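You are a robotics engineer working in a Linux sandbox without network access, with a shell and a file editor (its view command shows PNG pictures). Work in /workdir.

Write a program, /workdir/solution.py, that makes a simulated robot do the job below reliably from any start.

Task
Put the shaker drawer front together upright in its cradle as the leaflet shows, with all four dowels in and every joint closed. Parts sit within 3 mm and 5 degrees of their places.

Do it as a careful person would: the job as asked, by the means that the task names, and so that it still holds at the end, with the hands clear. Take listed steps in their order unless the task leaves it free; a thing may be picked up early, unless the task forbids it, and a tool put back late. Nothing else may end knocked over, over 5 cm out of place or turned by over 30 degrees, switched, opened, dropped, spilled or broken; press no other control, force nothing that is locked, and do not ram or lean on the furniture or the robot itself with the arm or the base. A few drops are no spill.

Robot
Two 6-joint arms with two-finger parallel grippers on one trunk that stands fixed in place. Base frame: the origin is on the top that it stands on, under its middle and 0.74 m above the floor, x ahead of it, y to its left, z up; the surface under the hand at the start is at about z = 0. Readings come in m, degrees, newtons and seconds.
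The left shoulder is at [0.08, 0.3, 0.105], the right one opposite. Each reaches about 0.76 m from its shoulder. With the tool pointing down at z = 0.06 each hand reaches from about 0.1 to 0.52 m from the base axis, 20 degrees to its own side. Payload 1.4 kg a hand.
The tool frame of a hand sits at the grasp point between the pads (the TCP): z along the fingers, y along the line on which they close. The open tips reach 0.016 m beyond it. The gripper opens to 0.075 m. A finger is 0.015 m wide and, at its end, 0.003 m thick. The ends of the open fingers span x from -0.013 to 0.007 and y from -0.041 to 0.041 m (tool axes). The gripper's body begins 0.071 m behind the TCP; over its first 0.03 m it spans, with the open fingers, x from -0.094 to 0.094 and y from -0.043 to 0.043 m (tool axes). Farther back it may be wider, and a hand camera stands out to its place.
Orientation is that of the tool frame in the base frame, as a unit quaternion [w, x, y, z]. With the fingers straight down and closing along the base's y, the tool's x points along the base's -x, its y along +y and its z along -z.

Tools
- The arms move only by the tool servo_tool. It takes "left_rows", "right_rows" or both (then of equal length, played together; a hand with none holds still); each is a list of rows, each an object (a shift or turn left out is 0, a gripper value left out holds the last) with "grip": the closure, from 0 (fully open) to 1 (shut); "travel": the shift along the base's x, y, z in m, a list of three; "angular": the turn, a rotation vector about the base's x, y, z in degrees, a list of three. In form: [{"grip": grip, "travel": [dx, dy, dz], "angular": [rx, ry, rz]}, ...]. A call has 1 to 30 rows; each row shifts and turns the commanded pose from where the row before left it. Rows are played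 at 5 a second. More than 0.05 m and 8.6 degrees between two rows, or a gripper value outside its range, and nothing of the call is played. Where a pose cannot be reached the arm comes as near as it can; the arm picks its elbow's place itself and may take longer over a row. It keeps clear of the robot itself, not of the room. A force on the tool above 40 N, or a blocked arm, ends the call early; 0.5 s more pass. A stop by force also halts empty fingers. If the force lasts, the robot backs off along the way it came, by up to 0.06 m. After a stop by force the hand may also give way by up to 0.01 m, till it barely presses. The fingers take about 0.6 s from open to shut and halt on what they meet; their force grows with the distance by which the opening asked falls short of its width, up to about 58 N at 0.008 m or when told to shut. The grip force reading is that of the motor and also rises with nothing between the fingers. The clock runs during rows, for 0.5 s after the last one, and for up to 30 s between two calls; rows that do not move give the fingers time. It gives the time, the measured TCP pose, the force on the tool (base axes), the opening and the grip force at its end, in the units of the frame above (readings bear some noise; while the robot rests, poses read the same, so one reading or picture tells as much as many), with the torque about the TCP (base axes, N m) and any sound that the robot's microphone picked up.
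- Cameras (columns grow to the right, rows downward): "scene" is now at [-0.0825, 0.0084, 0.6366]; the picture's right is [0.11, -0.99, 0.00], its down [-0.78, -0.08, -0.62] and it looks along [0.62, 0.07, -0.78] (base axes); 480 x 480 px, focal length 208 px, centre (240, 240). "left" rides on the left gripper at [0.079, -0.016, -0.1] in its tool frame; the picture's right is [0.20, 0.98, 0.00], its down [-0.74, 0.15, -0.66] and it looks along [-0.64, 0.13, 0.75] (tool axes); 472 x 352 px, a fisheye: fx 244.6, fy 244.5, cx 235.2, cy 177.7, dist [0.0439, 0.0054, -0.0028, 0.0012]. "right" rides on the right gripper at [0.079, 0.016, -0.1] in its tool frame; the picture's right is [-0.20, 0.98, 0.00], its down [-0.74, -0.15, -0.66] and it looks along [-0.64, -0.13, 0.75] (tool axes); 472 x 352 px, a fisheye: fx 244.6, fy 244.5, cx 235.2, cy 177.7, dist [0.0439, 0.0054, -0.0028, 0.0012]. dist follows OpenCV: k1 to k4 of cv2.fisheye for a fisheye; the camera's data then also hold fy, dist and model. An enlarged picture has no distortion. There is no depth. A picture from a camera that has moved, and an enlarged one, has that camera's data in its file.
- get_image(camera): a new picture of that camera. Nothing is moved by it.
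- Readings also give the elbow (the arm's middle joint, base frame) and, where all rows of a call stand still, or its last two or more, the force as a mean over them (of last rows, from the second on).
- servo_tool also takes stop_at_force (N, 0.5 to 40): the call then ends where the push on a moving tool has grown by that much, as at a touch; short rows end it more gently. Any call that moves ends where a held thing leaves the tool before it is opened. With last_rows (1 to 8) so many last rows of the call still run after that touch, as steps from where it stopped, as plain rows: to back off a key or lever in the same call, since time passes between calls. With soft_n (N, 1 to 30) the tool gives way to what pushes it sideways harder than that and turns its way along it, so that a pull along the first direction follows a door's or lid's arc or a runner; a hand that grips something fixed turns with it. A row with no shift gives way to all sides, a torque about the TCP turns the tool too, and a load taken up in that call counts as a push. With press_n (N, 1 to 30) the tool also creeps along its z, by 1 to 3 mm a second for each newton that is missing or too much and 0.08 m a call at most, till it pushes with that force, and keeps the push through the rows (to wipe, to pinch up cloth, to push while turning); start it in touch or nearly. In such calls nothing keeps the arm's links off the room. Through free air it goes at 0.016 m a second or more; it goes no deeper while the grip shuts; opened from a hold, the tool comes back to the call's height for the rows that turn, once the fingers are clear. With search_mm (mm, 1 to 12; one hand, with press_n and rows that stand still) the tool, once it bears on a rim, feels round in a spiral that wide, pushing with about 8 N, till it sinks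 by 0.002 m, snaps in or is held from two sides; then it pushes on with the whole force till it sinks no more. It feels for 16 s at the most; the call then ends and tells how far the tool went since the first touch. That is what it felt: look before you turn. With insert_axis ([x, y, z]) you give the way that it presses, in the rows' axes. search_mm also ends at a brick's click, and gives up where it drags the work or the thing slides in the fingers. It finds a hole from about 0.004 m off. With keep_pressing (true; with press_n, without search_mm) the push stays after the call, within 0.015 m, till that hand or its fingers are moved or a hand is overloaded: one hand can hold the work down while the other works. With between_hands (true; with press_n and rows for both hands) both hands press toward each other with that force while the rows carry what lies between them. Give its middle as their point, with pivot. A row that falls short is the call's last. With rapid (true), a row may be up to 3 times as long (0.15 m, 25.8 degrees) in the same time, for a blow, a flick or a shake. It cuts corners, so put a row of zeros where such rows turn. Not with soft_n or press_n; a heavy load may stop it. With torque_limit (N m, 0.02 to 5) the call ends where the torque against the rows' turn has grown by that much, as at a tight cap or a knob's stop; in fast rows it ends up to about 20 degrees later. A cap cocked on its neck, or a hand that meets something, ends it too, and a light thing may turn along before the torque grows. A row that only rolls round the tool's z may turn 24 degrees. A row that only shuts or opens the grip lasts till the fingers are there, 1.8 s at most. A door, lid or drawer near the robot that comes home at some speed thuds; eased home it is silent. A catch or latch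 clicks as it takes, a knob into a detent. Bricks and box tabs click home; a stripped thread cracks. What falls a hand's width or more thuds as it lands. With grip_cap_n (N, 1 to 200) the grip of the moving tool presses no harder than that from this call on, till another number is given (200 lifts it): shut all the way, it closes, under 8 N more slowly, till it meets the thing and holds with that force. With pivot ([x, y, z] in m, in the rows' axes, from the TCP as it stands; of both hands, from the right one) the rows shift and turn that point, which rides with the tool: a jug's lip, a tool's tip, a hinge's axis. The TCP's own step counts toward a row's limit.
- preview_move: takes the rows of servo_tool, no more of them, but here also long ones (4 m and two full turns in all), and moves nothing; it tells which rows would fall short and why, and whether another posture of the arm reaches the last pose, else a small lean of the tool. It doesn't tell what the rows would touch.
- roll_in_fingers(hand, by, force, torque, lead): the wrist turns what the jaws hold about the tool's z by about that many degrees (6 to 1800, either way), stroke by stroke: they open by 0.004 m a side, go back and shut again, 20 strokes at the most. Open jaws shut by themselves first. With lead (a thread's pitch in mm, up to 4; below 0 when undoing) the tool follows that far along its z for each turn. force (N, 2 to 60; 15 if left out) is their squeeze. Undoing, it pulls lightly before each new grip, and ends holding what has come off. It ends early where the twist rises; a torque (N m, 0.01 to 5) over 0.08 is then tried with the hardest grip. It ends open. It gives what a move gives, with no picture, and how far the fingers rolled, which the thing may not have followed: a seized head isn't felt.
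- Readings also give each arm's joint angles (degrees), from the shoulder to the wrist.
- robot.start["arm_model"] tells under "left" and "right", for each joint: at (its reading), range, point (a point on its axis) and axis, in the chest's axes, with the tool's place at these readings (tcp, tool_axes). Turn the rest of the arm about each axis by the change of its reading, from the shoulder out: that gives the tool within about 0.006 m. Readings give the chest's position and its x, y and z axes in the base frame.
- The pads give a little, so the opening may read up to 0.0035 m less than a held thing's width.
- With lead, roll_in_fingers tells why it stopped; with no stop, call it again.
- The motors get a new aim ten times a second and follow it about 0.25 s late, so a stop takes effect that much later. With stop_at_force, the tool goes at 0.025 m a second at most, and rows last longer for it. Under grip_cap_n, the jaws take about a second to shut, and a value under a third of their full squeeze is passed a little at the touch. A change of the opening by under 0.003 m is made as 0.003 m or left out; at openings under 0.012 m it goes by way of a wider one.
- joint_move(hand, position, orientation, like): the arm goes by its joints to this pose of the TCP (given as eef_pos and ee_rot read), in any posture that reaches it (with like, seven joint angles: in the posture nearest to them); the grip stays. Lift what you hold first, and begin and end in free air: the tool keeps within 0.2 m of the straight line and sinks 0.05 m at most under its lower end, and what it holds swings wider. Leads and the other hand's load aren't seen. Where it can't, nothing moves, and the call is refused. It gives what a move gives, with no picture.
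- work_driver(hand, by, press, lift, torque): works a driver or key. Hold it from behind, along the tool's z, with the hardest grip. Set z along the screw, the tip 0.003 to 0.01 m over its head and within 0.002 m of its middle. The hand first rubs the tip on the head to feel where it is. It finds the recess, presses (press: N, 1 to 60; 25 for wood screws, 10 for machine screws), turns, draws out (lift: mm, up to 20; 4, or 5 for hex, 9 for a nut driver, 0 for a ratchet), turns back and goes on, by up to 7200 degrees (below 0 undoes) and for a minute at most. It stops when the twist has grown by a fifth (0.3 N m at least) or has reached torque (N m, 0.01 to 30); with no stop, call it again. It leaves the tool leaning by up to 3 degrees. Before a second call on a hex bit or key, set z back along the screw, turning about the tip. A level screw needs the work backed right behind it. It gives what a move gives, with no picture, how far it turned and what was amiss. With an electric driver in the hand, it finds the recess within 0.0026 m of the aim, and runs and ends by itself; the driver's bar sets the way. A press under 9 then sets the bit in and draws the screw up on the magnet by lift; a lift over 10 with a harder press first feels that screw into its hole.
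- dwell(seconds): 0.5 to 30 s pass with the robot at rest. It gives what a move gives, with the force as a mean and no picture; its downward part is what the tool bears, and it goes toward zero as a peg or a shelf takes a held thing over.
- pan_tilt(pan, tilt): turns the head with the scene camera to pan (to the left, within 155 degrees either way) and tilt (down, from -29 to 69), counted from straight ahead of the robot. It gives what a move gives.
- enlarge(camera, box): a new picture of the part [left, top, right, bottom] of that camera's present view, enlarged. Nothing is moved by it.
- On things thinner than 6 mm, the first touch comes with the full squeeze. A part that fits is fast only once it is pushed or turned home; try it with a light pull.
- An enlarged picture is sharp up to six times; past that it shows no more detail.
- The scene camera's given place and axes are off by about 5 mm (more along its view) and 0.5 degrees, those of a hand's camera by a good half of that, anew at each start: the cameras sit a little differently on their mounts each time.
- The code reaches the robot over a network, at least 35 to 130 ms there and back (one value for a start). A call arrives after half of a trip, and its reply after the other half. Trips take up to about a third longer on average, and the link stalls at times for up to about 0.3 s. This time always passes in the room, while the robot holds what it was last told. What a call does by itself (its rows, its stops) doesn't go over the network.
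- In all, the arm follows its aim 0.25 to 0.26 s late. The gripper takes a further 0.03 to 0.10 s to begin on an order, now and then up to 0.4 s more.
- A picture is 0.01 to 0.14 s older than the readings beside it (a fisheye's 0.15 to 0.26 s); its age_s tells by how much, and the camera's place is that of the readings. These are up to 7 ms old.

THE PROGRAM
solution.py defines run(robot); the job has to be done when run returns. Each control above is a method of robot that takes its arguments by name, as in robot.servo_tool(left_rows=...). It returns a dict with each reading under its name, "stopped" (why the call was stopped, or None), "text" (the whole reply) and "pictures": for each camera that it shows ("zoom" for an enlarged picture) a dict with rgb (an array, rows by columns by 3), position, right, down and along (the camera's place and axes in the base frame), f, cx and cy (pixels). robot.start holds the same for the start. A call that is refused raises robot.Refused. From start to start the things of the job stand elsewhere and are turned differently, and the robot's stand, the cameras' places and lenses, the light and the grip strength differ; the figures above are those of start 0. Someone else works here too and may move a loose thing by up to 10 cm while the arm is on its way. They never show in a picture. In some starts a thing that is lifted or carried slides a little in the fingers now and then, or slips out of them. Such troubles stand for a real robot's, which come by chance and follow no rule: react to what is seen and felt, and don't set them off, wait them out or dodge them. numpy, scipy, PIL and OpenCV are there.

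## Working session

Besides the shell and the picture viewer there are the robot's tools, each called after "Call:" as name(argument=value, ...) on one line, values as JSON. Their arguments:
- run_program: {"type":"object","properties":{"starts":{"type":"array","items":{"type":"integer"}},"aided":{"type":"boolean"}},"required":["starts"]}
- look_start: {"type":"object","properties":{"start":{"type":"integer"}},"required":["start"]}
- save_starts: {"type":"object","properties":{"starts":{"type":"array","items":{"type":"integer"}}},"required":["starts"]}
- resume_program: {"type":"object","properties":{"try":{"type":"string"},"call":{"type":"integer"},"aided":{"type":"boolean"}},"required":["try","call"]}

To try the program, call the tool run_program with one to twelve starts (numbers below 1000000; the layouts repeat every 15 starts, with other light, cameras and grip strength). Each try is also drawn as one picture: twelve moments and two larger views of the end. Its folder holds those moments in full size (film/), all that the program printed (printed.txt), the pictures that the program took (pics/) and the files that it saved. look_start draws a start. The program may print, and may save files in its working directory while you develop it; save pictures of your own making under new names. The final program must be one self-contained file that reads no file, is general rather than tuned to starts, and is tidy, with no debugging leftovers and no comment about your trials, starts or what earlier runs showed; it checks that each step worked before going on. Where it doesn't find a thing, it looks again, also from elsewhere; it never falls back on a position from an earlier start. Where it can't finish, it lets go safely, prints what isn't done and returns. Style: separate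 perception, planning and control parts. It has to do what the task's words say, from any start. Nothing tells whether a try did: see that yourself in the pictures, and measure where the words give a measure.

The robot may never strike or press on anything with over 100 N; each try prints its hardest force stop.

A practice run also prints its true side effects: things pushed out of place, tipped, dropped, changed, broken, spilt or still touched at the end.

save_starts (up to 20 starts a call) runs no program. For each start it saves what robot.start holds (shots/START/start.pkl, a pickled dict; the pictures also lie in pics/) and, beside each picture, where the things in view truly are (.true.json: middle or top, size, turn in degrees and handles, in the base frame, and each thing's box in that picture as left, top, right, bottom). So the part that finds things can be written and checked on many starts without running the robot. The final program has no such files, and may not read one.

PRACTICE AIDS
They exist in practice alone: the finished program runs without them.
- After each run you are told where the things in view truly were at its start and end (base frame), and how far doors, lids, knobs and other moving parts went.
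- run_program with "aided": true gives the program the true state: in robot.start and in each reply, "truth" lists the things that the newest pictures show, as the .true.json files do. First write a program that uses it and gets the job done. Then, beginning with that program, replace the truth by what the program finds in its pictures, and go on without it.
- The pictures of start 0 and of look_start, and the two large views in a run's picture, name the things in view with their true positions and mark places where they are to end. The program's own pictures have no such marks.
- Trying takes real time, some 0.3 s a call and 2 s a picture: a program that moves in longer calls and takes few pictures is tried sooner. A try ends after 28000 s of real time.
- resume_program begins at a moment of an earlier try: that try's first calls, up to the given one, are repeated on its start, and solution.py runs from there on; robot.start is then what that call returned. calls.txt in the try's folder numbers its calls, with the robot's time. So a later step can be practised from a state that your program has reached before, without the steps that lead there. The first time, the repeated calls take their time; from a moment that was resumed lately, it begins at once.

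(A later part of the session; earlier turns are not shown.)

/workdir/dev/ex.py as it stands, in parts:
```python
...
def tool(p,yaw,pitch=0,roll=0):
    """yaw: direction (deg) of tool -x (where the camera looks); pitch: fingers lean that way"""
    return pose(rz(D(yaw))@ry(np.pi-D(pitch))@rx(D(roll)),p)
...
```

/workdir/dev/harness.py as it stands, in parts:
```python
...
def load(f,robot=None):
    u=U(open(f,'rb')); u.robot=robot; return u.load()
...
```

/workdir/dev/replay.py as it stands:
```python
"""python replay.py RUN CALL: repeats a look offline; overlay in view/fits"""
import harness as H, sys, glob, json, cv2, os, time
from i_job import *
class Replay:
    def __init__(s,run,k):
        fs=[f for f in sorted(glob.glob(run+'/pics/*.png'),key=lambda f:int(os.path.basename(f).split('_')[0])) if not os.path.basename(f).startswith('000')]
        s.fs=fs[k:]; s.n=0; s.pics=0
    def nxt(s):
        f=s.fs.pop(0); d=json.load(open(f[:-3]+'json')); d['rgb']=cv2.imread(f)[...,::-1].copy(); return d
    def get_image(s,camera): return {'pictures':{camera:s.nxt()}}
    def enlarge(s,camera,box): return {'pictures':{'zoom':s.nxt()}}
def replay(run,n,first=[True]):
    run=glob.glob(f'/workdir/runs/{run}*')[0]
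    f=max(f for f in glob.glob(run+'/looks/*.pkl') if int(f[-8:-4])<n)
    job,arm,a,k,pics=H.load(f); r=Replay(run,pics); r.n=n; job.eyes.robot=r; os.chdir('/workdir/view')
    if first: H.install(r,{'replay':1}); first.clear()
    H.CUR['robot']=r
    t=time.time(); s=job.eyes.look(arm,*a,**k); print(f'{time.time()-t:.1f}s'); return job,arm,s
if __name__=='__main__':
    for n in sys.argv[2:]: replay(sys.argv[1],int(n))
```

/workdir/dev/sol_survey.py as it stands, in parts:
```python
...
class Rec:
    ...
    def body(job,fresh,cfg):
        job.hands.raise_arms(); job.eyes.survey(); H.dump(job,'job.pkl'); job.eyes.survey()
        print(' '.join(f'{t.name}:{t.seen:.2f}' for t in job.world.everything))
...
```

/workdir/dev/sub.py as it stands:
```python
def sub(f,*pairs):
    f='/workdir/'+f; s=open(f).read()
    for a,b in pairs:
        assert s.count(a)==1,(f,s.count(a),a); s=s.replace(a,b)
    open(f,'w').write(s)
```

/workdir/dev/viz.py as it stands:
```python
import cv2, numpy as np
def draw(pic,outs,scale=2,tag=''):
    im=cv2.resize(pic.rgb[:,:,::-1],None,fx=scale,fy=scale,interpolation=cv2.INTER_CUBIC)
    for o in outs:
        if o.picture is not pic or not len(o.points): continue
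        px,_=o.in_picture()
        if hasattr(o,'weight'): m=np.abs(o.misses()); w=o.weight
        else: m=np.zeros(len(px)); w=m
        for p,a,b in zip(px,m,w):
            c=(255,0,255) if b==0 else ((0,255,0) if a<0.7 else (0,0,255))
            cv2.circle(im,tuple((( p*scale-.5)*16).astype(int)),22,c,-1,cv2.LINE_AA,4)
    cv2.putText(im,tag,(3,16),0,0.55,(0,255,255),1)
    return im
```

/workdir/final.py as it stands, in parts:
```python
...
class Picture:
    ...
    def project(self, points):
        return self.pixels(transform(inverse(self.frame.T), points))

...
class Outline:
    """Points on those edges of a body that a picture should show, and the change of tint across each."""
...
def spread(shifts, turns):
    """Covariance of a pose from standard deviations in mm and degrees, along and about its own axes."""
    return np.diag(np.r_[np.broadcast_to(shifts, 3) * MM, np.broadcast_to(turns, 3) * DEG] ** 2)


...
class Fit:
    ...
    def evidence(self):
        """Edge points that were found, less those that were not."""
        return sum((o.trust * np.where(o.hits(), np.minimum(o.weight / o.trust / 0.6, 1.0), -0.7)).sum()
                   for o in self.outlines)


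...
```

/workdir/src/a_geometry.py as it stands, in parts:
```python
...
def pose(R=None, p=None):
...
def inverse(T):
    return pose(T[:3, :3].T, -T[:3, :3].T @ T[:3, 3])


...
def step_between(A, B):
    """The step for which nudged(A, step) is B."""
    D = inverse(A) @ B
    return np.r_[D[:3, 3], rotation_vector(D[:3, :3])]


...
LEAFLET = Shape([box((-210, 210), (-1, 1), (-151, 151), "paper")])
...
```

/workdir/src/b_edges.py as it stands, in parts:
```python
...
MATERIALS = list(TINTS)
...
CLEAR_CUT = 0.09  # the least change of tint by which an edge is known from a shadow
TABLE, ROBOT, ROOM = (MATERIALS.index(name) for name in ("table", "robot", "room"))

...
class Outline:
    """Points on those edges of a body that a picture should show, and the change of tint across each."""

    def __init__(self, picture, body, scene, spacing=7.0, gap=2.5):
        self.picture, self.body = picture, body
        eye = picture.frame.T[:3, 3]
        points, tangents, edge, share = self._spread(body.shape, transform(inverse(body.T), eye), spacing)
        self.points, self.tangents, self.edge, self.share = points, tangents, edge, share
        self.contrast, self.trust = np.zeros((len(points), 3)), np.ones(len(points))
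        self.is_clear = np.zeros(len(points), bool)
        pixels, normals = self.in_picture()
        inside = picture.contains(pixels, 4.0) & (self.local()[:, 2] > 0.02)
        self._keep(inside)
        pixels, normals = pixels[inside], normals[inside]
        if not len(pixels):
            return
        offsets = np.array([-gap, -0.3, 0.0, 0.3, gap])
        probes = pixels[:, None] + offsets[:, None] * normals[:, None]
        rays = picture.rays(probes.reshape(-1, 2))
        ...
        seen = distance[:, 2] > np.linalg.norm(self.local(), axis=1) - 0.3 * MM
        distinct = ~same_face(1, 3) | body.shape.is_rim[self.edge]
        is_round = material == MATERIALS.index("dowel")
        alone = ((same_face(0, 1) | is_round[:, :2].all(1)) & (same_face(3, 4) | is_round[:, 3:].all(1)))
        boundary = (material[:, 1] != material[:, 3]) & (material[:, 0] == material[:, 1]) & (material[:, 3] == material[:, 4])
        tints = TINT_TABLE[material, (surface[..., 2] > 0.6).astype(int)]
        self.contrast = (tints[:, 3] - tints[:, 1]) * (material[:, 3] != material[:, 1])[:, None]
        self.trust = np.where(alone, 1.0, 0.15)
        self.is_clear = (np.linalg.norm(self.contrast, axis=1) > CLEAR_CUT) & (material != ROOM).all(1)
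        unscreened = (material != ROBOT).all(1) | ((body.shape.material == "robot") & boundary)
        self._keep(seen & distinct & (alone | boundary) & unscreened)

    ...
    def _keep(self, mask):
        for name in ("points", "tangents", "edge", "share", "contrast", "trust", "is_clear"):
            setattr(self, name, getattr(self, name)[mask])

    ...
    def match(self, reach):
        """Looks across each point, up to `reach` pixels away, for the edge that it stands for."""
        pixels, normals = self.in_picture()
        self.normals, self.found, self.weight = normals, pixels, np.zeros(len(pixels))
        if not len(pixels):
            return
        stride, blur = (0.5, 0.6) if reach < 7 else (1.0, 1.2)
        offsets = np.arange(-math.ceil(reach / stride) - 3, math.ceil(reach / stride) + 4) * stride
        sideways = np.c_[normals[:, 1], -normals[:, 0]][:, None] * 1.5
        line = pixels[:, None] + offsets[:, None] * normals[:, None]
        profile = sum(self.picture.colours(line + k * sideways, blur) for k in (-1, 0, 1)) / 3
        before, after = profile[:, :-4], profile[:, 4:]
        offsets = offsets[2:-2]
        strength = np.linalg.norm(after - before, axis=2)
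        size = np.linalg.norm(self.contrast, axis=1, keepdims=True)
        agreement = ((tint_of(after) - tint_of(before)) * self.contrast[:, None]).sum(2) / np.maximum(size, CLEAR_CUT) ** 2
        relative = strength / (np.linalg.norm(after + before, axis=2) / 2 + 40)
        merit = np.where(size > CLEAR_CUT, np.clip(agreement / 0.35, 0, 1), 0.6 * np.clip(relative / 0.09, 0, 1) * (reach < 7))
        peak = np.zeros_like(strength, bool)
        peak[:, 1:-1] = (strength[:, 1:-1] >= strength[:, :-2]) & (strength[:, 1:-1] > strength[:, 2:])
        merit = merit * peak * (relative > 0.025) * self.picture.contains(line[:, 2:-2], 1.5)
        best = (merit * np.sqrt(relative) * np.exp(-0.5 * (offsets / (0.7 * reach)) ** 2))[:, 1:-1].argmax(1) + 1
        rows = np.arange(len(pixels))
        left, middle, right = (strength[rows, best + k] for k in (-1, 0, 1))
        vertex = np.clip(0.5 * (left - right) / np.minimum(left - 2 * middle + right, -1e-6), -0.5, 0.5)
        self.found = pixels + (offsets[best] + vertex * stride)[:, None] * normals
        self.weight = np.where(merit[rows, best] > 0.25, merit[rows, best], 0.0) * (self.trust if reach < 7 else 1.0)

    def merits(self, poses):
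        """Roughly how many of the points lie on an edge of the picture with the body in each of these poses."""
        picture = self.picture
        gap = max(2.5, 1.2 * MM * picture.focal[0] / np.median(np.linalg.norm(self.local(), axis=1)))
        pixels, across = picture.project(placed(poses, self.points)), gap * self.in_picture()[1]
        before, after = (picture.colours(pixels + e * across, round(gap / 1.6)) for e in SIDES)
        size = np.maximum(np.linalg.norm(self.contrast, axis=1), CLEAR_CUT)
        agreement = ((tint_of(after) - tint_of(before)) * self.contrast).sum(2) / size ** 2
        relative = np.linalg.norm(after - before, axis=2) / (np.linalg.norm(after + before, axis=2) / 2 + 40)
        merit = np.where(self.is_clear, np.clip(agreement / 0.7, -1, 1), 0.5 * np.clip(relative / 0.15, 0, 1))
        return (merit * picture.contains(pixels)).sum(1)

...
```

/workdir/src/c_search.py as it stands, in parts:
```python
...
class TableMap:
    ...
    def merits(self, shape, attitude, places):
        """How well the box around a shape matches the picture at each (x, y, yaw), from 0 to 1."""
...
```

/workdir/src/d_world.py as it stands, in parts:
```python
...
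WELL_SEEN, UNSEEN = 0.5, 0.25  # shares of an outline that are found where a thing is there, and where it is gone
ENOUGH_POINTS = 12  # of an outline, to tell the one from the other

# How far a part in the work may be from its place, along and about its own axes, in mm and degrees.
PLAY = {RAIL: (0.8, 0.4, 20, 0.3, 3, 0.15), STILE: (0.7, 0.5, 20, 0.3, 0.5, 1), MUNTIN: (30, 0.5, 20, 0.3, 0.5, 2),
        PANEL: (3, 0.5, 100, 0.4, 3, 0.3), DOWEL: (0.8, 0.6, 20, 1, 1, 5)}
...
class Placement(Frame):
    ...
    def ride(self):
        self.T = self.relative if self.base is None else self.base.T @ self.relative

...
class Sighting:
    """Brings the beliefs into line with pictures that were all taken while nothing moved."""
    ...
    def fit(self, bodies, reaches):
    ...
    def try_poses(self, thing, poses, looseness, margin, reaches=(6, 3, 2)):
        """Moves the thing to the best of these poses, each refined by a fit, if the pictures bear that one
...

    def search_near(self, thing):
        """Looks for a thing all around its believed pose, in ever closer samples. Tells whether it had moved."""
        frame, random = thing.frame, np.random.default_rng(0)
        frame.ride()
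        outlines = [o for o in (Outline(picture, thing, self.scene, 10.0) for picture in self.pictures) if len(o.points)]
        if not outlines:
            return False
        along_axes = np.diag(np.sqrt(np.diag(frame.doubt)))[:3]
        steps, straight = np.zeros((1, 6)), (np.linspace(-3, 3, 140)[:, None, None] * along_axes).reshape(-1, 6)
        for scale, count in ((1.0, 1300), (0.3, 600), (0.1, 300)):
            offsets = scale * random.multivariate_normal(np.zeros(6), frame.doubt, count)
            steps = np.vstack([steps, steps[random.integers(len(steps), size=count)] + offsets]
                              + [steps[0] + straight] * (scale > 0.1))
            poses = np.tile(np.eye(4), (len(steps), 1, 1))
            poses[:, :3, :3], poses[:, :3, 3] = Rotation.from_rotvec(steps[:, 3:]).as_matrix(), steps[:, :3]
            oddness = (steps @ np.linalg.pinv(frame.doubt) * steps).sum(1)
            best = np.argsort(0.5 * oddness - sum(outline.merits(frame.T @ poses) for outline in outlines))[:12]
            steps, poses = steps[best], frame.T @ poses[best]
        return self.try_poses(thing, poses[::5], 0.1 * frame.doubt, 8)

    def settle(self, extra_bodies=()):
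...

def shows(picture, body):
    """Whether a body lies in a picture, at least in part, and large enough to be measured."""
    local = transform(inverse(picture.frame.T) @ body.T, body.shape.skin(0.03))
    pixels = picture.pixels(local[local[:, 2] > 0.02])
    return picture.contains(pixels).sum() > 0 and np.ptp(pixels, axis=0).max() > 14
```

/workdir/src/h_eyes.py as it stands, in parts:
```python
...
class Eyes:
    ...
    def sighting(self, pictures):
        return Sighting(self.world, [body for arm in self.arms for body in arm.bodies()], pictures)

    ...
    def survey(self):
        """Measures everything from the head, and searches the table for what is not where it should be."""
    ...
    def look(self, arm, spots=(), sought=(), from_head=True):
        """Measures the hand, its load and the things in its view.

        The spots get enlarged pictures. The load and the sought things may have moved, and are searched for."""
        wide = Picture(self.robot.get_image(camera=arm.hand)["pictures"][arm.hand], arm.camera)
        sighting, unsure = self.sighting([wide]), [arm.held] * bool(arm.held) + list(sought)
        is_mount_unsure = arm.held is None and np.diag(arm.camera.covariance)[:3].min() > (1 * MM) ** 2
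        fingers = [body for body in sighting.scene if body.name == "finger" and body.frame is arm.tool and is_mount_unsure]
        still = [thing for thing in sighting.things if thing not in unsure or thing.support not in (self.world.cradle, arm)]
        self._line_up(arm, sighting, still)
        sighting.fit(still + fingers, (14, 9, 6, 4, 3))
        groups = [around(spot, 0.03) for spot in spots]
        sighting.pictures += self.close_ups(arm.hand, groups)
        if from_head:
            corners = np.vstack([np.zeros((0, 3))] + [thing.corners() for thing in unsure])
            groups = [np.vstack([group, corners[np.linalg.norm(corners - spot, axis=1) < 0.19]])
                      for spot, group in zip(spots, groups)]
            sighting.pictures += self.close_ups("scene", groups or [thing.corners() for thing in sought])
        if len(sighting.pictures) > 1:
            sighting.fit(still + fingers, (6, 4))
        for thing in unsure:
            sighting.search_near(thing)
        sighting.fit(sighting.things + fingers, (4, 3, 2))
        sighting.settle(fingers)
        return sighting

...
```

```bash
cd /workdir && cat > /tmp/e.py <<'E'
from sub import sub
sub('src/d_world.py',('''        frame, random = thing.frame, np.random.default_rng(0)
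        frame.ride()
        outlines = [o for o in (Outline(picture, thing, self.scene, 10.0) for picture in self.pictures) if len(o.points)]
        if not outlines:
            return False
        along_axes = np.diag(np.sqrt(np.diag(frame.doubt)))[:3]
        steps, straight = np.zeros((1, 6)), (np.linspace(-3, 3, 140)[:, None, None] * along_axes).reshape(-1, 6)
        for scale, count in ((1.0, 1300), (0.3, 600), (0.1, 300)):
            offsets = scale * random.multivariate_normal(np.zeros(6), frame.doubt, count)
            steps = np.vstack([steps, steps[random.integers(len(steps), size=count)] + offsets]
                              + [steps[0] + straight] * (scale > 0.1))
            poses = np.tile(np.eye(4), (len(steps), 1, 1))
            poses[:, :3, :3], poses[:, :3, 3] = Rotation.from_rotvec(steps[:, 3:]).as_matrix(), steps[:, :3]
            oddness = (steps @ np.linalg.pinv(frame.doubt) * steps).sum(1)
            best = np.argsort(0.5 * oddness - sum(outline.merits(frame.T @ poses) for outline in outlines))[:12]
            steps, poses = steps[best], frame.T @ poses[best]
        return self.try_poses(thing, poses[::5], 0.1 * frame.doubt, 8)
''','''        frame = thing.frame
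        frame.ride()
        outlines = [o for o in (Outline(picture, thing, self.scene, 10.0) for picture in self.pictures) if len(o.points)]
        if not outlines:
            return False
        poses = best_poses(frame.T, frame.doubt, lambda poses: sum(outline.merits(poses) for outline in outlines))
        return self.try_poses(thing, poses, 0.1 * frame.doubt, 8)

    def search_tool(self, tool, bodies):
        """Where a hand's camera misses many edges, it may have taken some for their neighbours: tries other poses."""
        before = self.last
        outlines = [o for o in before.outlines if o.picture.frame.base is tool and o.body.frame.base is not tool
                    and o.body.frame is not tool]
        hits = np.concatenate([o.hits()[o.trust == 1] for o in outlines] + [[]])
        self.share = hits.mean() if len(hits) else 1
        if len(hits) < 3 * ENOUGH_POINTS or hits.mean() > MOSTLY_SEEN:
            return
        begun = {frame: frame.T for frame in before.frames}
        results = [(before.evidence() + 10 + 0.03 * abs(before.evidence()), before, begun)]
        for T in best_poses(tool.T, TOOL_DOUBT, lambda poses: sum(
                o.merits(tool.T @ np.linalg.inv(poses) @ o.body.T) for o in outlines)):
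            for frame, at in begun.items():
                frame.T = T @ inverse(begun[tool]) @ at if tool in (frame, frame.base) else at
            self.fit(bodies, (3, 3, 2))
            results.append((self.last.evidence(), self.last, {frame: frame.T for frame in self.last.frames}))
        self.dbg = [round(r[0]) for r in results], before.evidence()
        _, self.last, poses = max(results, key=lambda result: result[0])
        for frame, T in poses.items():
            frame.T = T
'''),('''    def search_near(self, thing):
        """Looks for a thing all around its believed pose, in ever closer samples. Tells whether it had moved."""''',
'''    def search_near(self, thing):
        """Looks for a thing all around its believed pose. Tells whether it had moved."""'''),
('''def shows(picture, body):''','''def best_poses(T, doubt, merits):
    """A few poses around T, within the doubt, that have the best merits. They are found in ever closer samples."""
    random, along_axes = np.random.default_rng(0), np.diag(np.sqrt(np.diag(doubt)))[:3]
    steps, straight = np.zeros((1, 6)), (np.linspace(-3, 3, 140)[:, None, None] * along_axes).reshape(-1, 6)
    for scale, count in ((1.0, 1300), (0.3, 600), (0.1, 300)):
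        offsets = scale * random.multivariate_normal(np.zeros(6), doubt, count)
        steps = np.vstack([steps, steps[random.integers(len(steps), size=count)] + offsets]
                          + [steps[0] + straight] * (scale > 0.1))
        poses = np.tile(np.eye(4), (len(steps), 1, 1))
        poses[:, :3, :3], poses[:, :3, 3] = Rotation.from_rotvec(steps[:, 3:]).as_matrix(), steps[:, :3]
        oddness = (steps @ np.linalg.pinv(doubt) * steps).sum(1)
        best = np.argsort(0.5 * oddness - merits(T @ poses))[:12]
        steps, poses = steps[best], T @ poses[best]
    return poses[::5]


def shows(picture, body):'''),
('''ENOUGH_POINTS = 12  # of an outline, to tell the one from the other
''','''ENOUGH_POINTS = 12  # of an outline, to tell the one from the other
MOSTLY_SEEN = 1.8  # the share of all outlines in a picture above which its camera's pose is beyond doubt
TOOL_DOUBT = spread(2.5, 0.6)
'''))
sub('src/h_eyes.py',('''        sighting.fit(sighting.things + fingers, (4, 3, 2))
''','''        sighting.fit(sighting.things + fingers, (4, 3, 2))
        sighting.search_tool(arm.tool, sighting.things + fingers)
'''))
E
PYTHONPATH=dev:$PYTHONPATH python /tmp/e.py; cat > dev/toolsearch.py <<'E'
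import os; os.environ['OMP_NUM_THREADS']='1'; os.environ['OPENBLAS_NUM_THREADS']='1'
import harness as H, sys, glob, collections, time, d_world as W
from i_job import *
from replay import Replay
cv2.setNumThreads(1)
st=W.Sighting.search_tool
def search_tool(s,tool,b):
    T=tool.T; t=time.time(); s.dbg=None; st(s,tool,b); d=step_between(T,tool.T)
    print(cur,'share %.2f'%s.share,s.dbg and (round(s.dbg[1]),s.dbg[0]),'MOVED %s'%(d/STEP_UNITS) if np.abs(d).max()>1e-9 else '','%.1fs'%(time.time()-t),flush=True)
W.Sighting.search_tool=search_tool
run=glob.glob(f'/workdir/runs/{sys.argv[1]}')[0]
for f in sorted(glob.glob(run+'/looks/*.pkl')):
    if not int(sys.argv[2])<=int(f[-8:-4])<int(sys.argv[3]): continue
    job,arm,a,k,pics=H.load(f)
    if arm is None: continue
    job.eyes.robot=Replay(run,pics); cur=f'{run[-2:]} {f[-8:-4]} {arm.held and arm.held.name} {len(a)}'
    s=job.eyes.look(arm,*a,**k)
E
cd dev; (python toolsearch.py 024_start37 280 440 > /tmp/a.txt & python toolsearch.py 024_start33 300 440 > /tmp/b.txt; wait); cat /tmp/a.txt /tmp/b.txt
```

```text
37 0284 stile 1 share 0.95 (637, [675, 639, 638, 642])  2.1s
37 0290 None 2 share 0.89 (709, [742, 711, 708, 712])  2.0s
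37 0305 None 0 share 0.93 None  0.0s
37 0308 None 1 share 0.84 (169, [186, 171, 171, 169])  0.8s
37 0316 muntin 0 share 1.00 (91, [107, 91, 91, 92])  0.3s
37 0318 muntin 1 share 0.89 (548, [629, 669, 675, 643]) MOVED [-0.6  3.4 -3.  -0.   0.2 -0.1] 1.9s
37 0322 muntin 1 share 0.67 (479, [622, 820, 818, 821]) MOVED [ 3.   2.4 -1.1 -0.2  0.8 -0.5] 2.2s
37 0328 muntin 1 share 0.62 (378, [660, 863, 867, 866]) MOVED [ 2.9  1.7 -1.1 -0.3  0.8 -0.4] 1.6s
37 0333 muntin 1 share 0.67 (370, [673, 827, 827, 829]) MOVED [ 2.9  1.5 -1.1 -0.3  0.7 -0.4] 2.2s
37 0341 muntin 1 share 0.42 (400, [560, 890, 816, 896]) MOVED [ 1.1  2.7 -1.6 -0.3  0.3  0.4] 1.7s
37 0346 muntin 1 share 0.56 (344, [598, 873, 875, 874]) MOVED [ 2.7  1.5 -1.3 -0.4  0.6 -0.2] 1.7s
37 0356 muntin 1 share 0.43 (466, [553, 818, 823, 826]) MOVED [ 1.3  0.2  0.8 -0.1  0.1  0.5] 2.4s
37 0364 muntin 1 share 0.57 (358, [611, 881, 875, 875]) MOVED [ 2.7  2.6 -1.1 -0.2  0.6 -0.1] 1.8s
37 0370 muntin 1 share 0.60 (336, [649, 833, 836, 835]) MOVED [ 2.7  2.8 -0.8 -0.2  0.5 -0. ] 2.3s
37 0374 muntin 1 share 0.59 (338, [631, 839, 801, 794]) MOVED [ 2.8  2.7 -0.7 -0.3  0.4  0. ] 2.1s
37 0384 muntin 1 share 0.59 (454, [651, 784, 776, 780]) MOVED [ 2.9  0.1  1.8 -0.   0.4  0.1] 2.5s
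37 0388 muntin 1 share 0.59 (332, [636, 813, 794, 842]) MOVED [ 2.8  2.8 -0.6 -0.3  0.4  0.1] 2.2s
37 0399 muntin 1 share 0.58 (434, [631, 829, 760, 763]) MOVED [ 2.8  1.7 -1.1 -0.4  0.5 -0. ] 2.4s
37 0405 muntin 1 share 0.67 (268, [644, 756, 749, 716]) MOVED [ 3.   0.   1.9 -0.   0.2  0.1] 2.0s
37 0409 muntin 1 share 0.67 (382, [647, 761, 722, 763]) MOVED [ 3.  -0.   1.9 -0.1  0.2  0.1] 2.1s
37 0413 muntin 1 share 0.67 (407, [672, 771, 770, 771]) MOVED [ 3.   0.   1.9 -0.1  0.3  0.1] 2.6s
37 0418 None 2 share 0.72 (564, [607, 581, 549, 580])  1.4s
37 0433 None 0 share 0.92 (973, [1012, 973, 975, 977])  2.2s
37 0436 None 1 share 0.78 (560, [587, 514, 516, 566])  2.5s
33 0303 None 2 share 0.91 (692, [724, 691, 691, 691])  1.5s
33 0318 None 0 share 0.97 None  0.0s
33 0321 None 1 share 0.79 (98, [183, 155, 157, 155])  0.8s
33 0330 muntin 0 share 0.98 (106, [119, 106, 106, 106])  0.3s
33 0332 muntin 1 share 0.95 (627, [752, 638, 632, 666])  2.1s
33 0336 muntin 1 share 0.82 (731, [777, 828, 829, 832]) MOVED [-0.   0.8 -1.9 -0.4  0.1 -0.1] 2.6s
33 0344 muntin 1 share 0.85 (756, [822, 875, 871, 873]) MOVED [ 0.2  1.  -2.3 -0.5  0.1 -0.1] 2.1s
33 0349 muntin 1 share 0.85 (734, [821, 750, 845, 759]) MOVED [ 0.2  1.  -1.9 -0.4  0.1 -0.2] 2.5s
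33 0357 muntin 1 share 0.88 (748, [848, 883, 882, 883]) MOVED [ 0.1  1.2 -2.6 -0.5  0.1 -0.2] 2.0s
33 0363 muntin 1 share 0.86 (676, [751, 706, 712, 807]) MOVED [ 0.1  1.  -2.2 -0.5  0.2 -0.1] 1.8s
33 0367 muntin 1 share 0.87 (664, [754, 764, 760, 762]) MOVED [ 0.2  0.9 -1.9 -0.4  0.2 -0.1] 1.8s
33 0372 None 2 share 0.80 (562, [634, 605, 599, 597])  2.4s
33 0387 None 0 share 0.98 (597, [625, 597, 597, 597])  1.1s
33 0390 None 1 share 0.93 (390, [413, 391, 389, 389])  1.4s
33 0398 panel 0 share 0.92 (220, [238, 223, 223, 223])  1.0s
33 0401 panel 0 share 0.67 None  0.0s
33 0404 None 0 share 0.90 (302, [325, 302, 302, 305])  0.6s
33 0407 None 1 share 0.75 (174, [187, 189, 190, 183]) MOVED [-0.   0.1  0.   0.   0.   0. ] 0.9s
33 0425 panel 0 share 0.75 None  0.0s
33 0428 None 0 share 0.86 (275, [292, 276, 278, 281])  1.0s
33 0431 None 1 share 0.67 (96, [153, 172, 175, 169]) MOVED [-0.8  0.1 -0.7  0.1  0.  -0.1] 1.2s
```

```bash
cd /workdir && cat > /tmp/e.py <<'E'
from sub import sub
sub('src/d_world.py',('''        """Where a hand's camera misses many edges, it may have taken some for their neighbours: tries other poses."""
        before = self.last
        outlines = [o for o in before.outlines if o.picture.frame.base is tool and o.body.frame.base is not tool
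                    and o.body.frame is not tool]
        hits = np.concatenate([o.hits()[o.trust == 1] for o in outlines] + [[]])
        self.share = hits.mean() if len(hits) else 1
        if len(hits) < 3 * ENOUGH_POINTS or hits.mean() > MOSTLY_SEEN:
            return
        begun = {frame: frame.T for frame in before.frames}
        results = [(before.evidence() + 10 + 0.03 * abs(before.evidence()), before, begun)]
''','''        """Tries other poses of a tool, in case its camera has taken some edges for their neighbours."""
        outlines = [o for o in self.last.outlines
                    if o.picture.frame.base is tool and tool not in (o.body.frame, o.body.frame.base)]
        if sum(len(o.points) for o in outlines) < 3 * ENOUGH_POINTS:
            return
        begun, evidence = {frame: frame.T for frame in self.last.frames}, self.last.evidence()
        results = [(evidence + 10 + 0.03 * abs(evidence), self.last, begun)]
'''),('''        self.dbg = [round(r[0]) for r in results], before.evidence()
''',''),('''MOSTLY_SEEN = 1.8  # the share of all outlines in a picture above which its camera's pose is beyond doubt
TOOL_DOUBT = spread(2.5, 0.6)
''','''TOOL_DOUBT = spread(2.5, 0.6)  # how far off a tool may be in a fit that looks right
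'''))
sub('src/h_eyes.py',('''        sighting.search_tool(arm.tool, sighting.things + fingers)
''','''        if len(spots):
            sighting.search_tool(arm.tool, sighting.things + fingers)
'''))
sub('dev/toolsearch.py',("s.dbg=None; st(s,tool,b)","e=s.last.evidence(); st(s,tool,b)"),("'share %.2f'%s.share,s.dbg and (round(s.dbg[1]),s.dbg[0]),","round(e),round(s.last.evidence()),"))
E
PYTHONPATH=dev:$PYTHONPATH python /tmp/e.py; cd dev; python replay.py 024_start37 336; ls ../view/fits | tail -3
```

```text
  [336] fit tool 3.0mm 0.78° | lea:0.79/41 cra:0.88/79 rai:0.86/95 sti:0.68/24 mun*:0.80/142 rai:0.85/25
4.5s
0505.jpg
0560.jpg
0700.jpg
```

View /workdir/view/fits/0336.jpg

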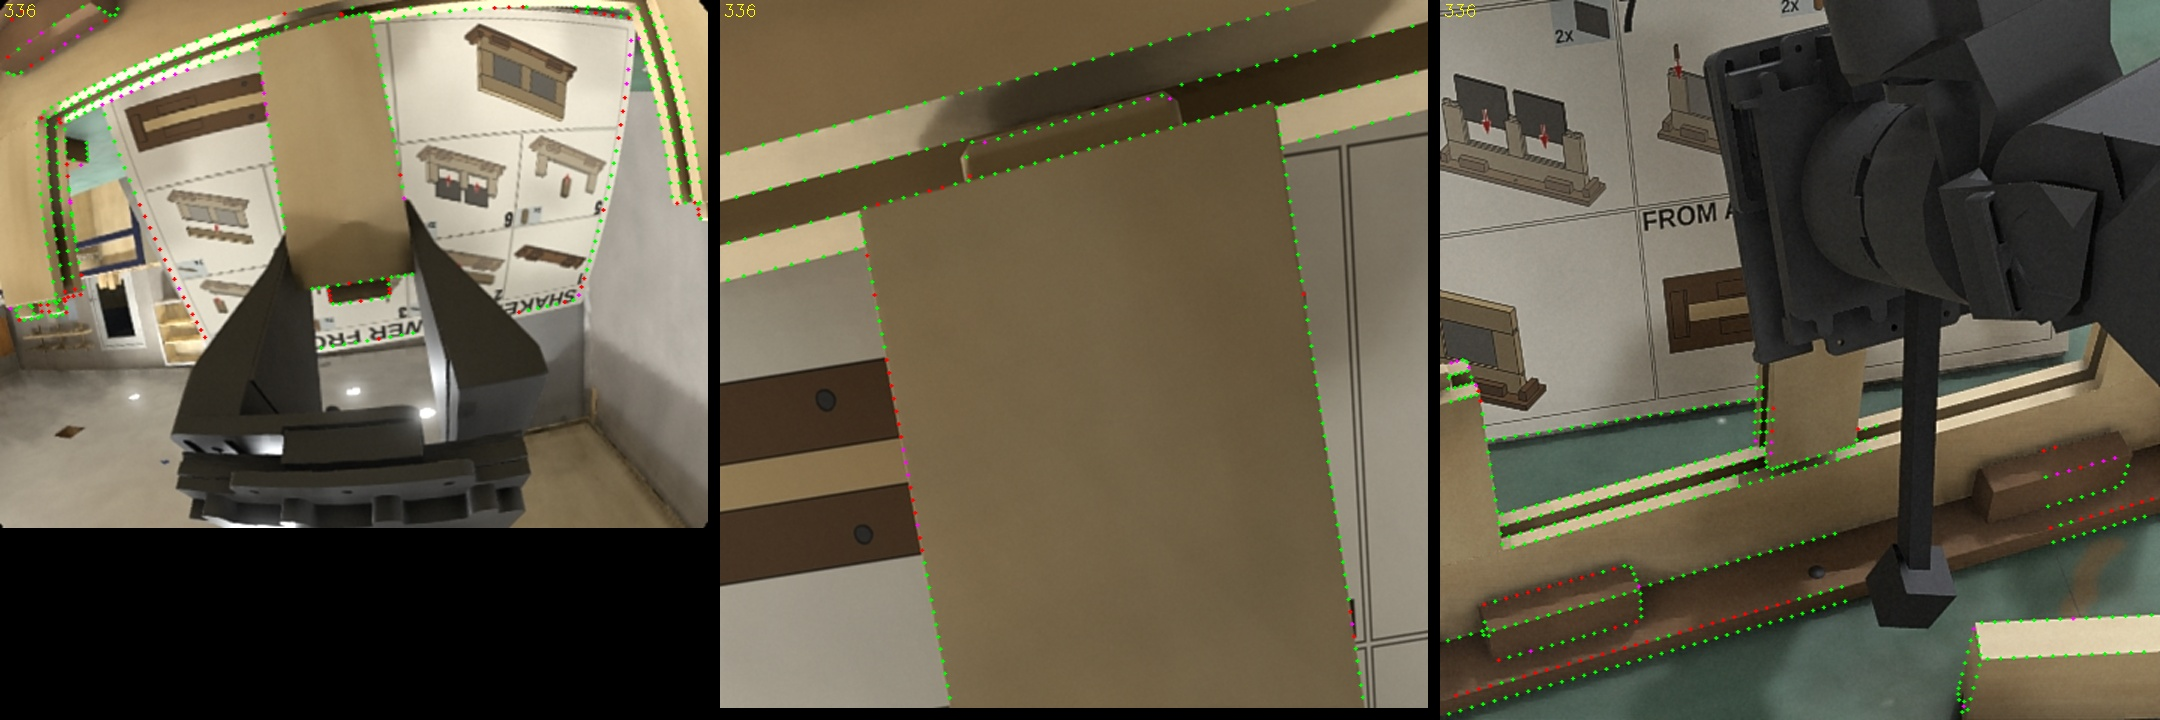

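```bash
cd /workdir/dev && cat > /tmp/t4.py <<'E'
import harness as H, sys, glob, d_world as W
from i_job import *
from replay import Replay
from viz import draw
run='/workdir/runs/024_start37'
job,arm,a,k,pics=H.load(run+'/looks/0481.pkl'); job.eyes.robot=Replay(run,pics)
m=job.slots[5].part
def doubtful(s):
    ims=[draw(p,[o for o in s.last.outlines if o.body is m],2.0) for p in s.pictures[1:]]
    for o in s.last.outlines:
        if o.body is m: print(len(o.points),o.is_clear.sum(),o.hits().sum(),o.hits()[o.is_clear].sum())
    for im,p in zip(ims,s.pictures[1:]):
        c=p.project(m.T[:3,3])*2; c=np.clip(c.astype(int),330,im.shape[0]-330)
        out.append(im[c[1]-330:c[1]+330,c[0]-250:c[0]+250])
    cv2.imwrite('/tmp/a.jpg',np.hstack(out)); raise SystemExit
out=[]; W.Sighting.doubtful=doubtful
job.eyes.survey()
E
PYTHONPATH=.:$PYTHONPATH python /tmp/t4.py
```

```text
Traceback (most recent call last):
  File "/tmp/t4.py", line 6, in <module>
    job,arm,a,k,pics=H.load(run+'/looks/0481.pkl'); job.eyes.robot=Replay(run,pics)
                     ~~~~~~^^^^^^^^^^^^^^^^^^^^^^^
  File "/workdir/dev/harness.py", line 33, in load
    u=U(open(f,'rb')); u.robot=robot; return u.load()
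        ~~~~^^^^^^^^
FileNotFoundError: [Errno 2] No such file or directory: '/workdir/runs/024_start37/looks/0481.pkl'
```

View /tmp/a.jpg

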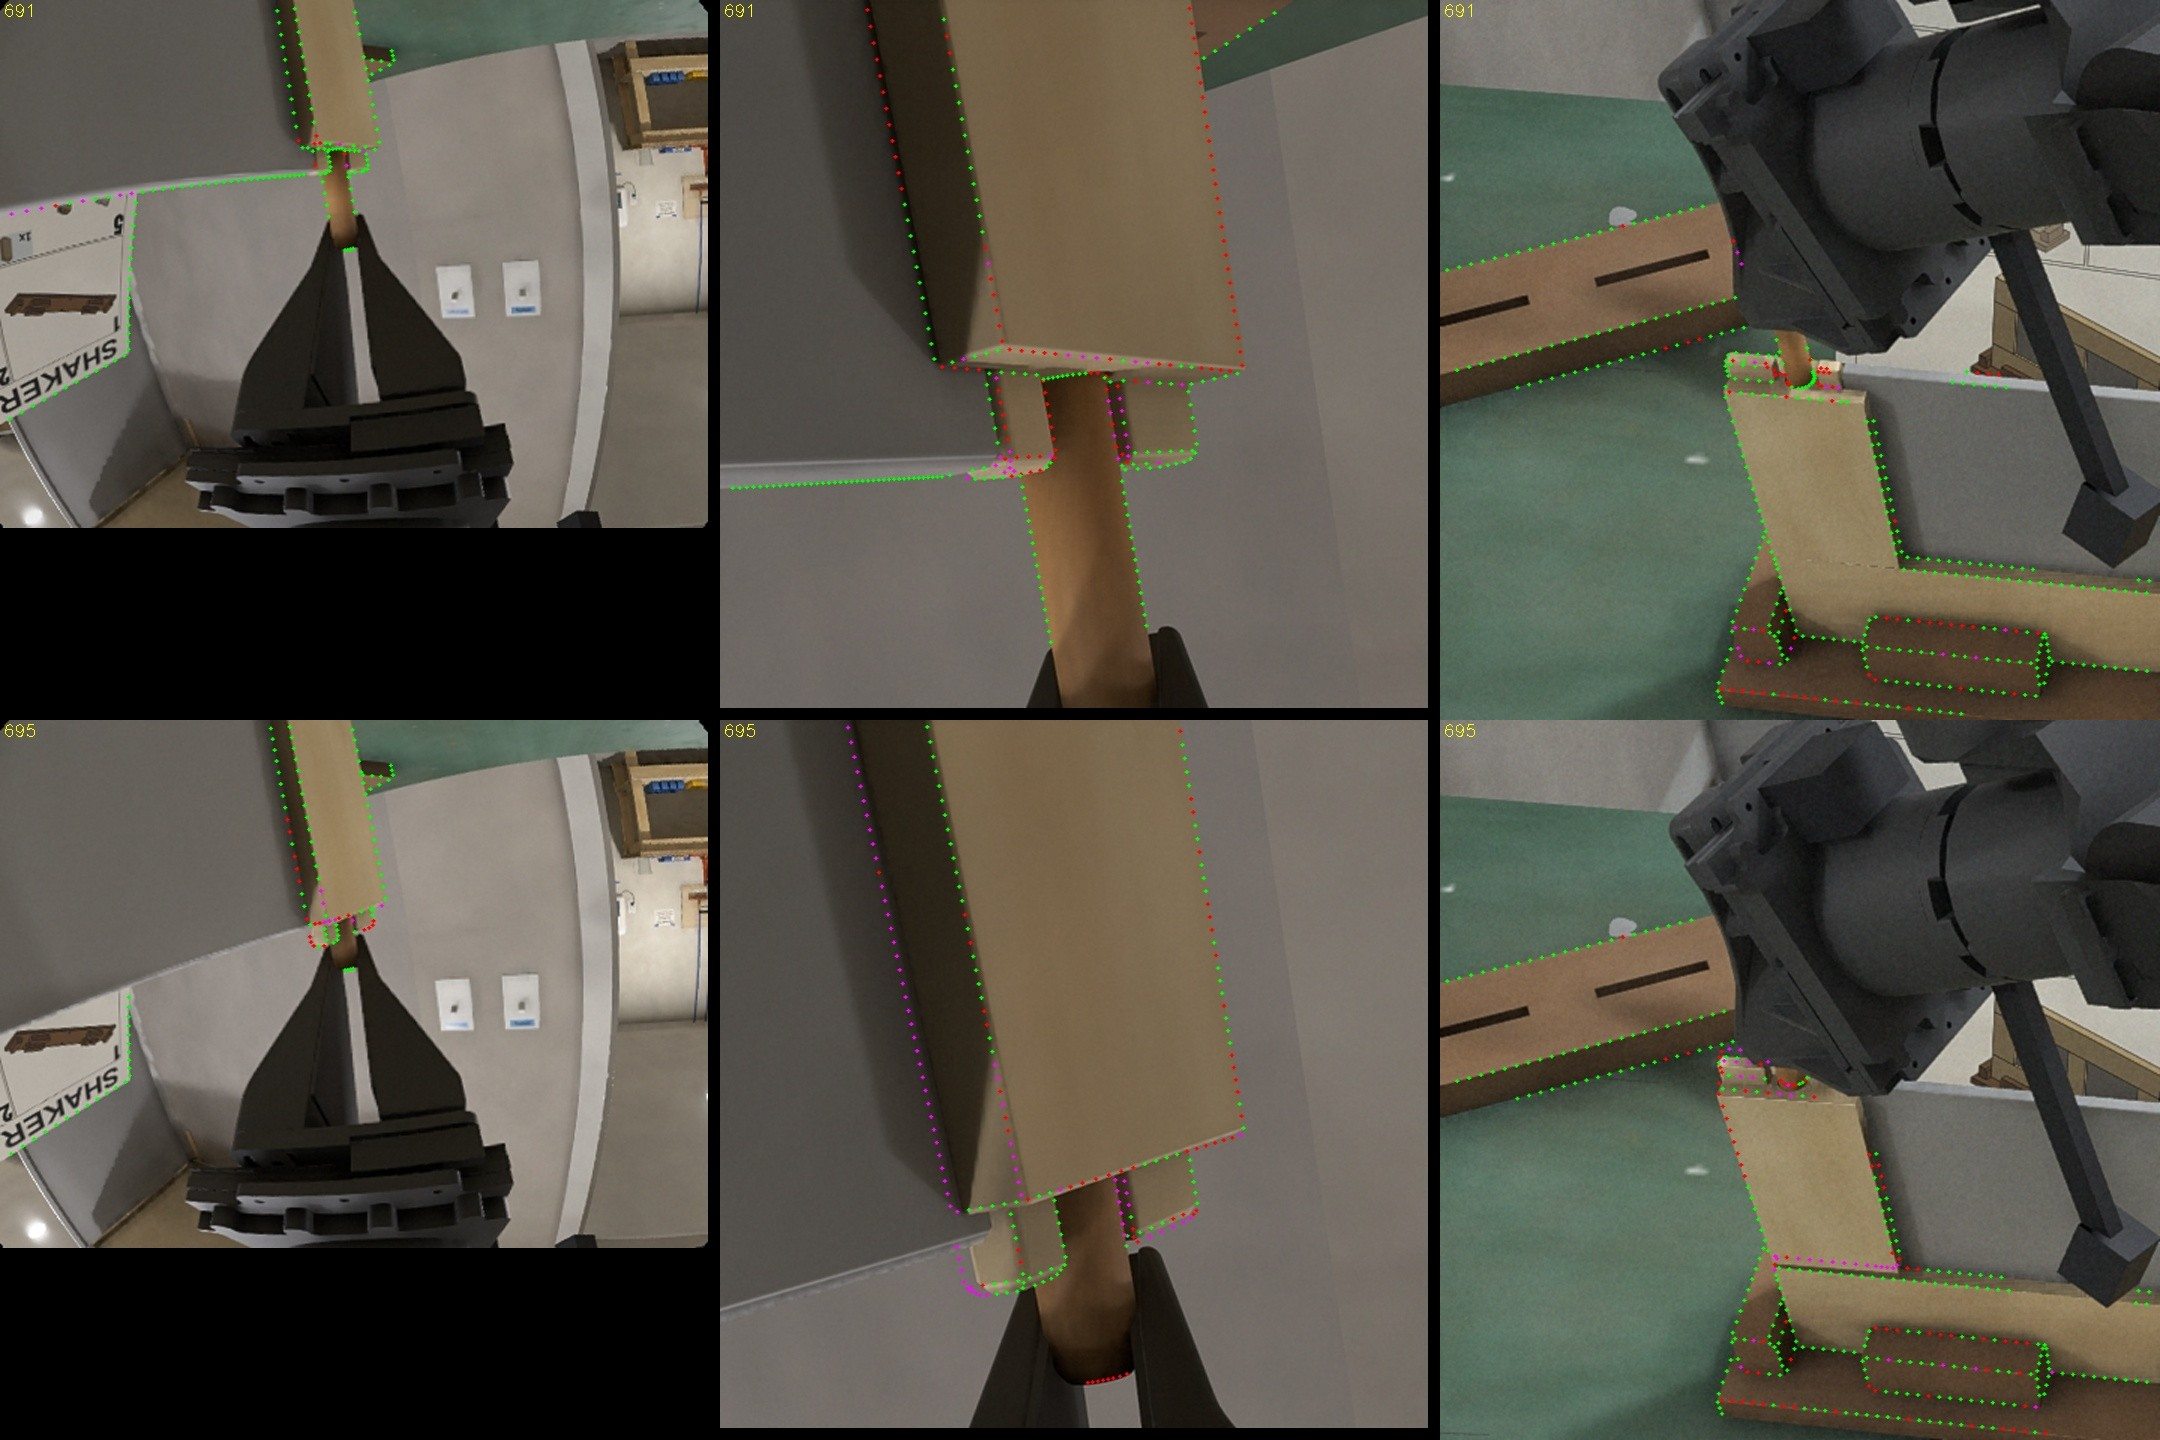

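```bash
cd /workdir/dev && ls ../runs/024_start37/looks | grep 048; sed -i 's/0481.pkl/0482.pkl/' /tmp/t4.py; PYTHONPATH=.:$PYTHONPATH python /tmp/t4.py
```

```text
0482.pkl
39 21 22 4
121 42 92 18
121 42 96 17
```

View /tmp/a.jpg

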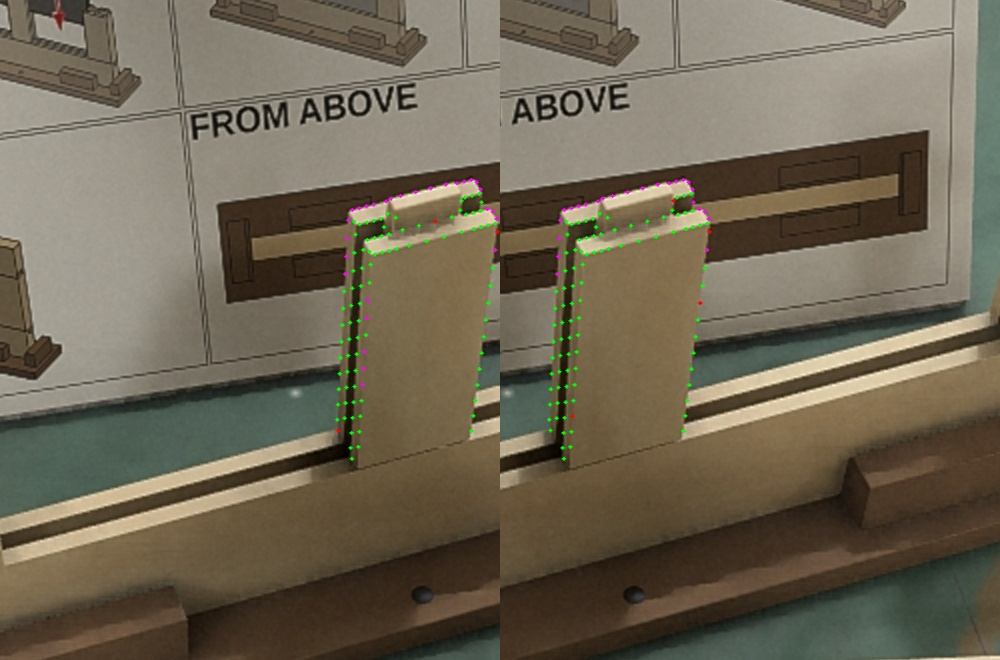

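```bash
cd /workdir && cat > /tmp/e.py <<'E'
from sub import sub
sub('src/b_edges.py',('''TABLE, ROBOT, ROOM = (MATERIALS.index(name) for name in ("table", "robot", "room"))''','''TABLE, PAPER, ROBOT, ROOM = (MATERIALS.index(name) for name in ("table", "paper", "robot", "room"))'''),
('''    """Points on those edges of a body that a picture should show, and the change of tint across each."""
''','''    """Points on those edges of a body that a picture should show, and the change of tint across each.

    A point is clear where that change is large, and plain where it is small or where anything may lie behind."""
'''),
('''        self.is_clear = np.zeros(len(points), bool)
''','''        self.is_clear = self.is_plain = np.zeros(len(points), bool)
'''),
('''        self.is_clear = (np.linalg.norm(self.contrast, axis=1) > CLEAR_CUT) & (material != ROOM).all(1)
''','''        is_tinted = np.linalg.norm(self.contrast, axis=1) > CLEAR_CUT
        self.is_clear = is_tinted & (material != ROOM).all(1)
        self.is_plain = ~is_tinted | (np.isin(material, (PAPER, ROOM)).any(1) & (body.shape is not LEAFLET))
'''),
('''"contrast", "trust", "is_clear"):''','''"contrast", "trust", "is_clear", "is_plain"):'''),
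('''        merit = np.where(size > CLEAR_CUT, np.clip(agreement / 0.35, 0, 1), 0.6 * np.clip(relative / 0.09, 0, 1) * (reach < 7))
''','''        merit = np.maximum(np.clip(agreement / 0.35, 0, 1) * (size > CLEAR_CUT),
                           0.6 * np.clip(relative / 0.09, 0, 1) * self.is_plain[:, None] * (reach < 7))
'''),
('''        merit = np.where(self.is_clear, np.clip(agreement / 0.7, -1, 1), 0.5 * np.clip(relative / 0.15, 0, 1))
''','''        merit = np.maximum(np.where(self.is_clear, np.clip(agreement / 0.7, -1, 1), 0.0),
                           np.where(self.is_plain, 0.5 * np.clip(relative / 0.15, 0, 1), -1.0))
'''))
E
PYTHONPATH=dev:$PYTHONPATH python /tmp/e.py; cd dev;  PYTHONPATH=.:$PYTHONPATH python /tmp/t4.py; cat surveys.py
```

```text
39 21 36 18
121 42 115 41
121 42 119 40
"""offline surveys of all layouts from the recorded pictures -> dev/jobs/S.pkl"""
import os; os.environ['OMP_NUM_THREADS']='1'; os.environ['OPENBLAS_NUM_THREADS']='1'
import harness as H, pickle, glob, sys, time
from i_job import *
from data import true_bodies
class Fake:
    def __init__(s,S):
        s.start,s.L=pickle.load(open(sorted(glob.glob(f'/workdir/runs/02[23]_start{S}/all.pkl'))[-1],'rb')); s.used=set()
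    def servo_tool(s,**k): return s.L.pop(0)[2]
    def get_image(s,**k): return s.L[0][2]
    def enlarge(s,camera,box):
        c=[(np.abs(np.array(l[1]['box'])-box).sum(),i) for i,l in enumerate(s.L) if l[0]=='enlarge']; return s.L[min(c)[1]][2]
MER=[]
_f=TableMap.find
def find(s,sh,*a):
    r=_f(s,sh,*a); MER.append(round(float(r[1]),2)); return r
TableMap.find=find
def make(S):
    MER.clear()
    f=Fake(S); r=H.Robot(f); job=Job(r); job.hands.raise_arms()
    if os.environ.get('DRAW'):
        os.makedirs(f'/tmp/sv{S}',exist_ok=True); os.chdir(f'/tmp/sv{S}'); H.CUR['job']=job; H.install(r,{'replay':1})
    t=time.time(); job.eyes.survey(); s=f'{S} {time.time()-t:.0f}s '; tb=true_bodies(S)
    for th in job.world.things():
        c=[b for b in tb if b.shape is th.shape]
        if c and th.shape is not LEAFLET:
            b=min(c,key=lambda b:np.linalg.norm(b.T[:3,3]-th.T[:3,3])); e=(th.T[:3,3]-b.T[:3,3])*1000
            if th.support is None: s+=f'{th.name[:3]} {e[0]:.0f},{e[1]:.0f},{(heading(th.T)-heading(b.T)+np.pi/2)%np.pi/DEG-90:.0f}° {th.seen:.2f} | '
            else:
                d=min(np.linalg.norm(th.frame.relative[:3,3]-at[:3,3]) for *_,at in CONTENTS[th.support.shape])
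                if d>2*MM: s+=f' OFF {th.name} {d/MM:.0f}'
            if th.shape is RAIL and b.T[2,2]*th.T[2,2]<0 or th.shape is STILE and b.T[:3,0]@th.T[:3,0]<0: s+=f' WRONG {th.name} '
        if th.seen<.5 or th.seen<.7 and th.shape is not DOWEL: s+=f' ?{th.name}:{th.seen:.2f} '
    s+=' MISSING '+str([t.name for t in job.world.everything if not t.frame])
    print(s,MER,flush=True); os.makedirs('/workdir/dev/jobs',exist_ok=True); H.dump(job,f'/workdir/dev/jobs/{S}.pkl')
if __name__=='__main__':
    if os.environ.get('DRAW'):
        fi=Eyes._find
        def _find(s,t,th):
            r=fi(s,t,th); print('find',th.name,r and (th.T[:3,3]/MM,heading(th.T)/DEG)); return r
        Eyes._find=_find
        tp=Sighting.try_poses
        def try_poses(s,th,poses,*a):
            if th.support is None: print('try',th.name,[step_between(th.frame.predict(),T)[[0,1,5]]/STEP_UNITS[[0,1,5]] for T in poses])
            return tp(s,th,poses,*a)
        Sighting.try_poses=try_poses
    for S in sys.argv[1:]: make(int(S))
```

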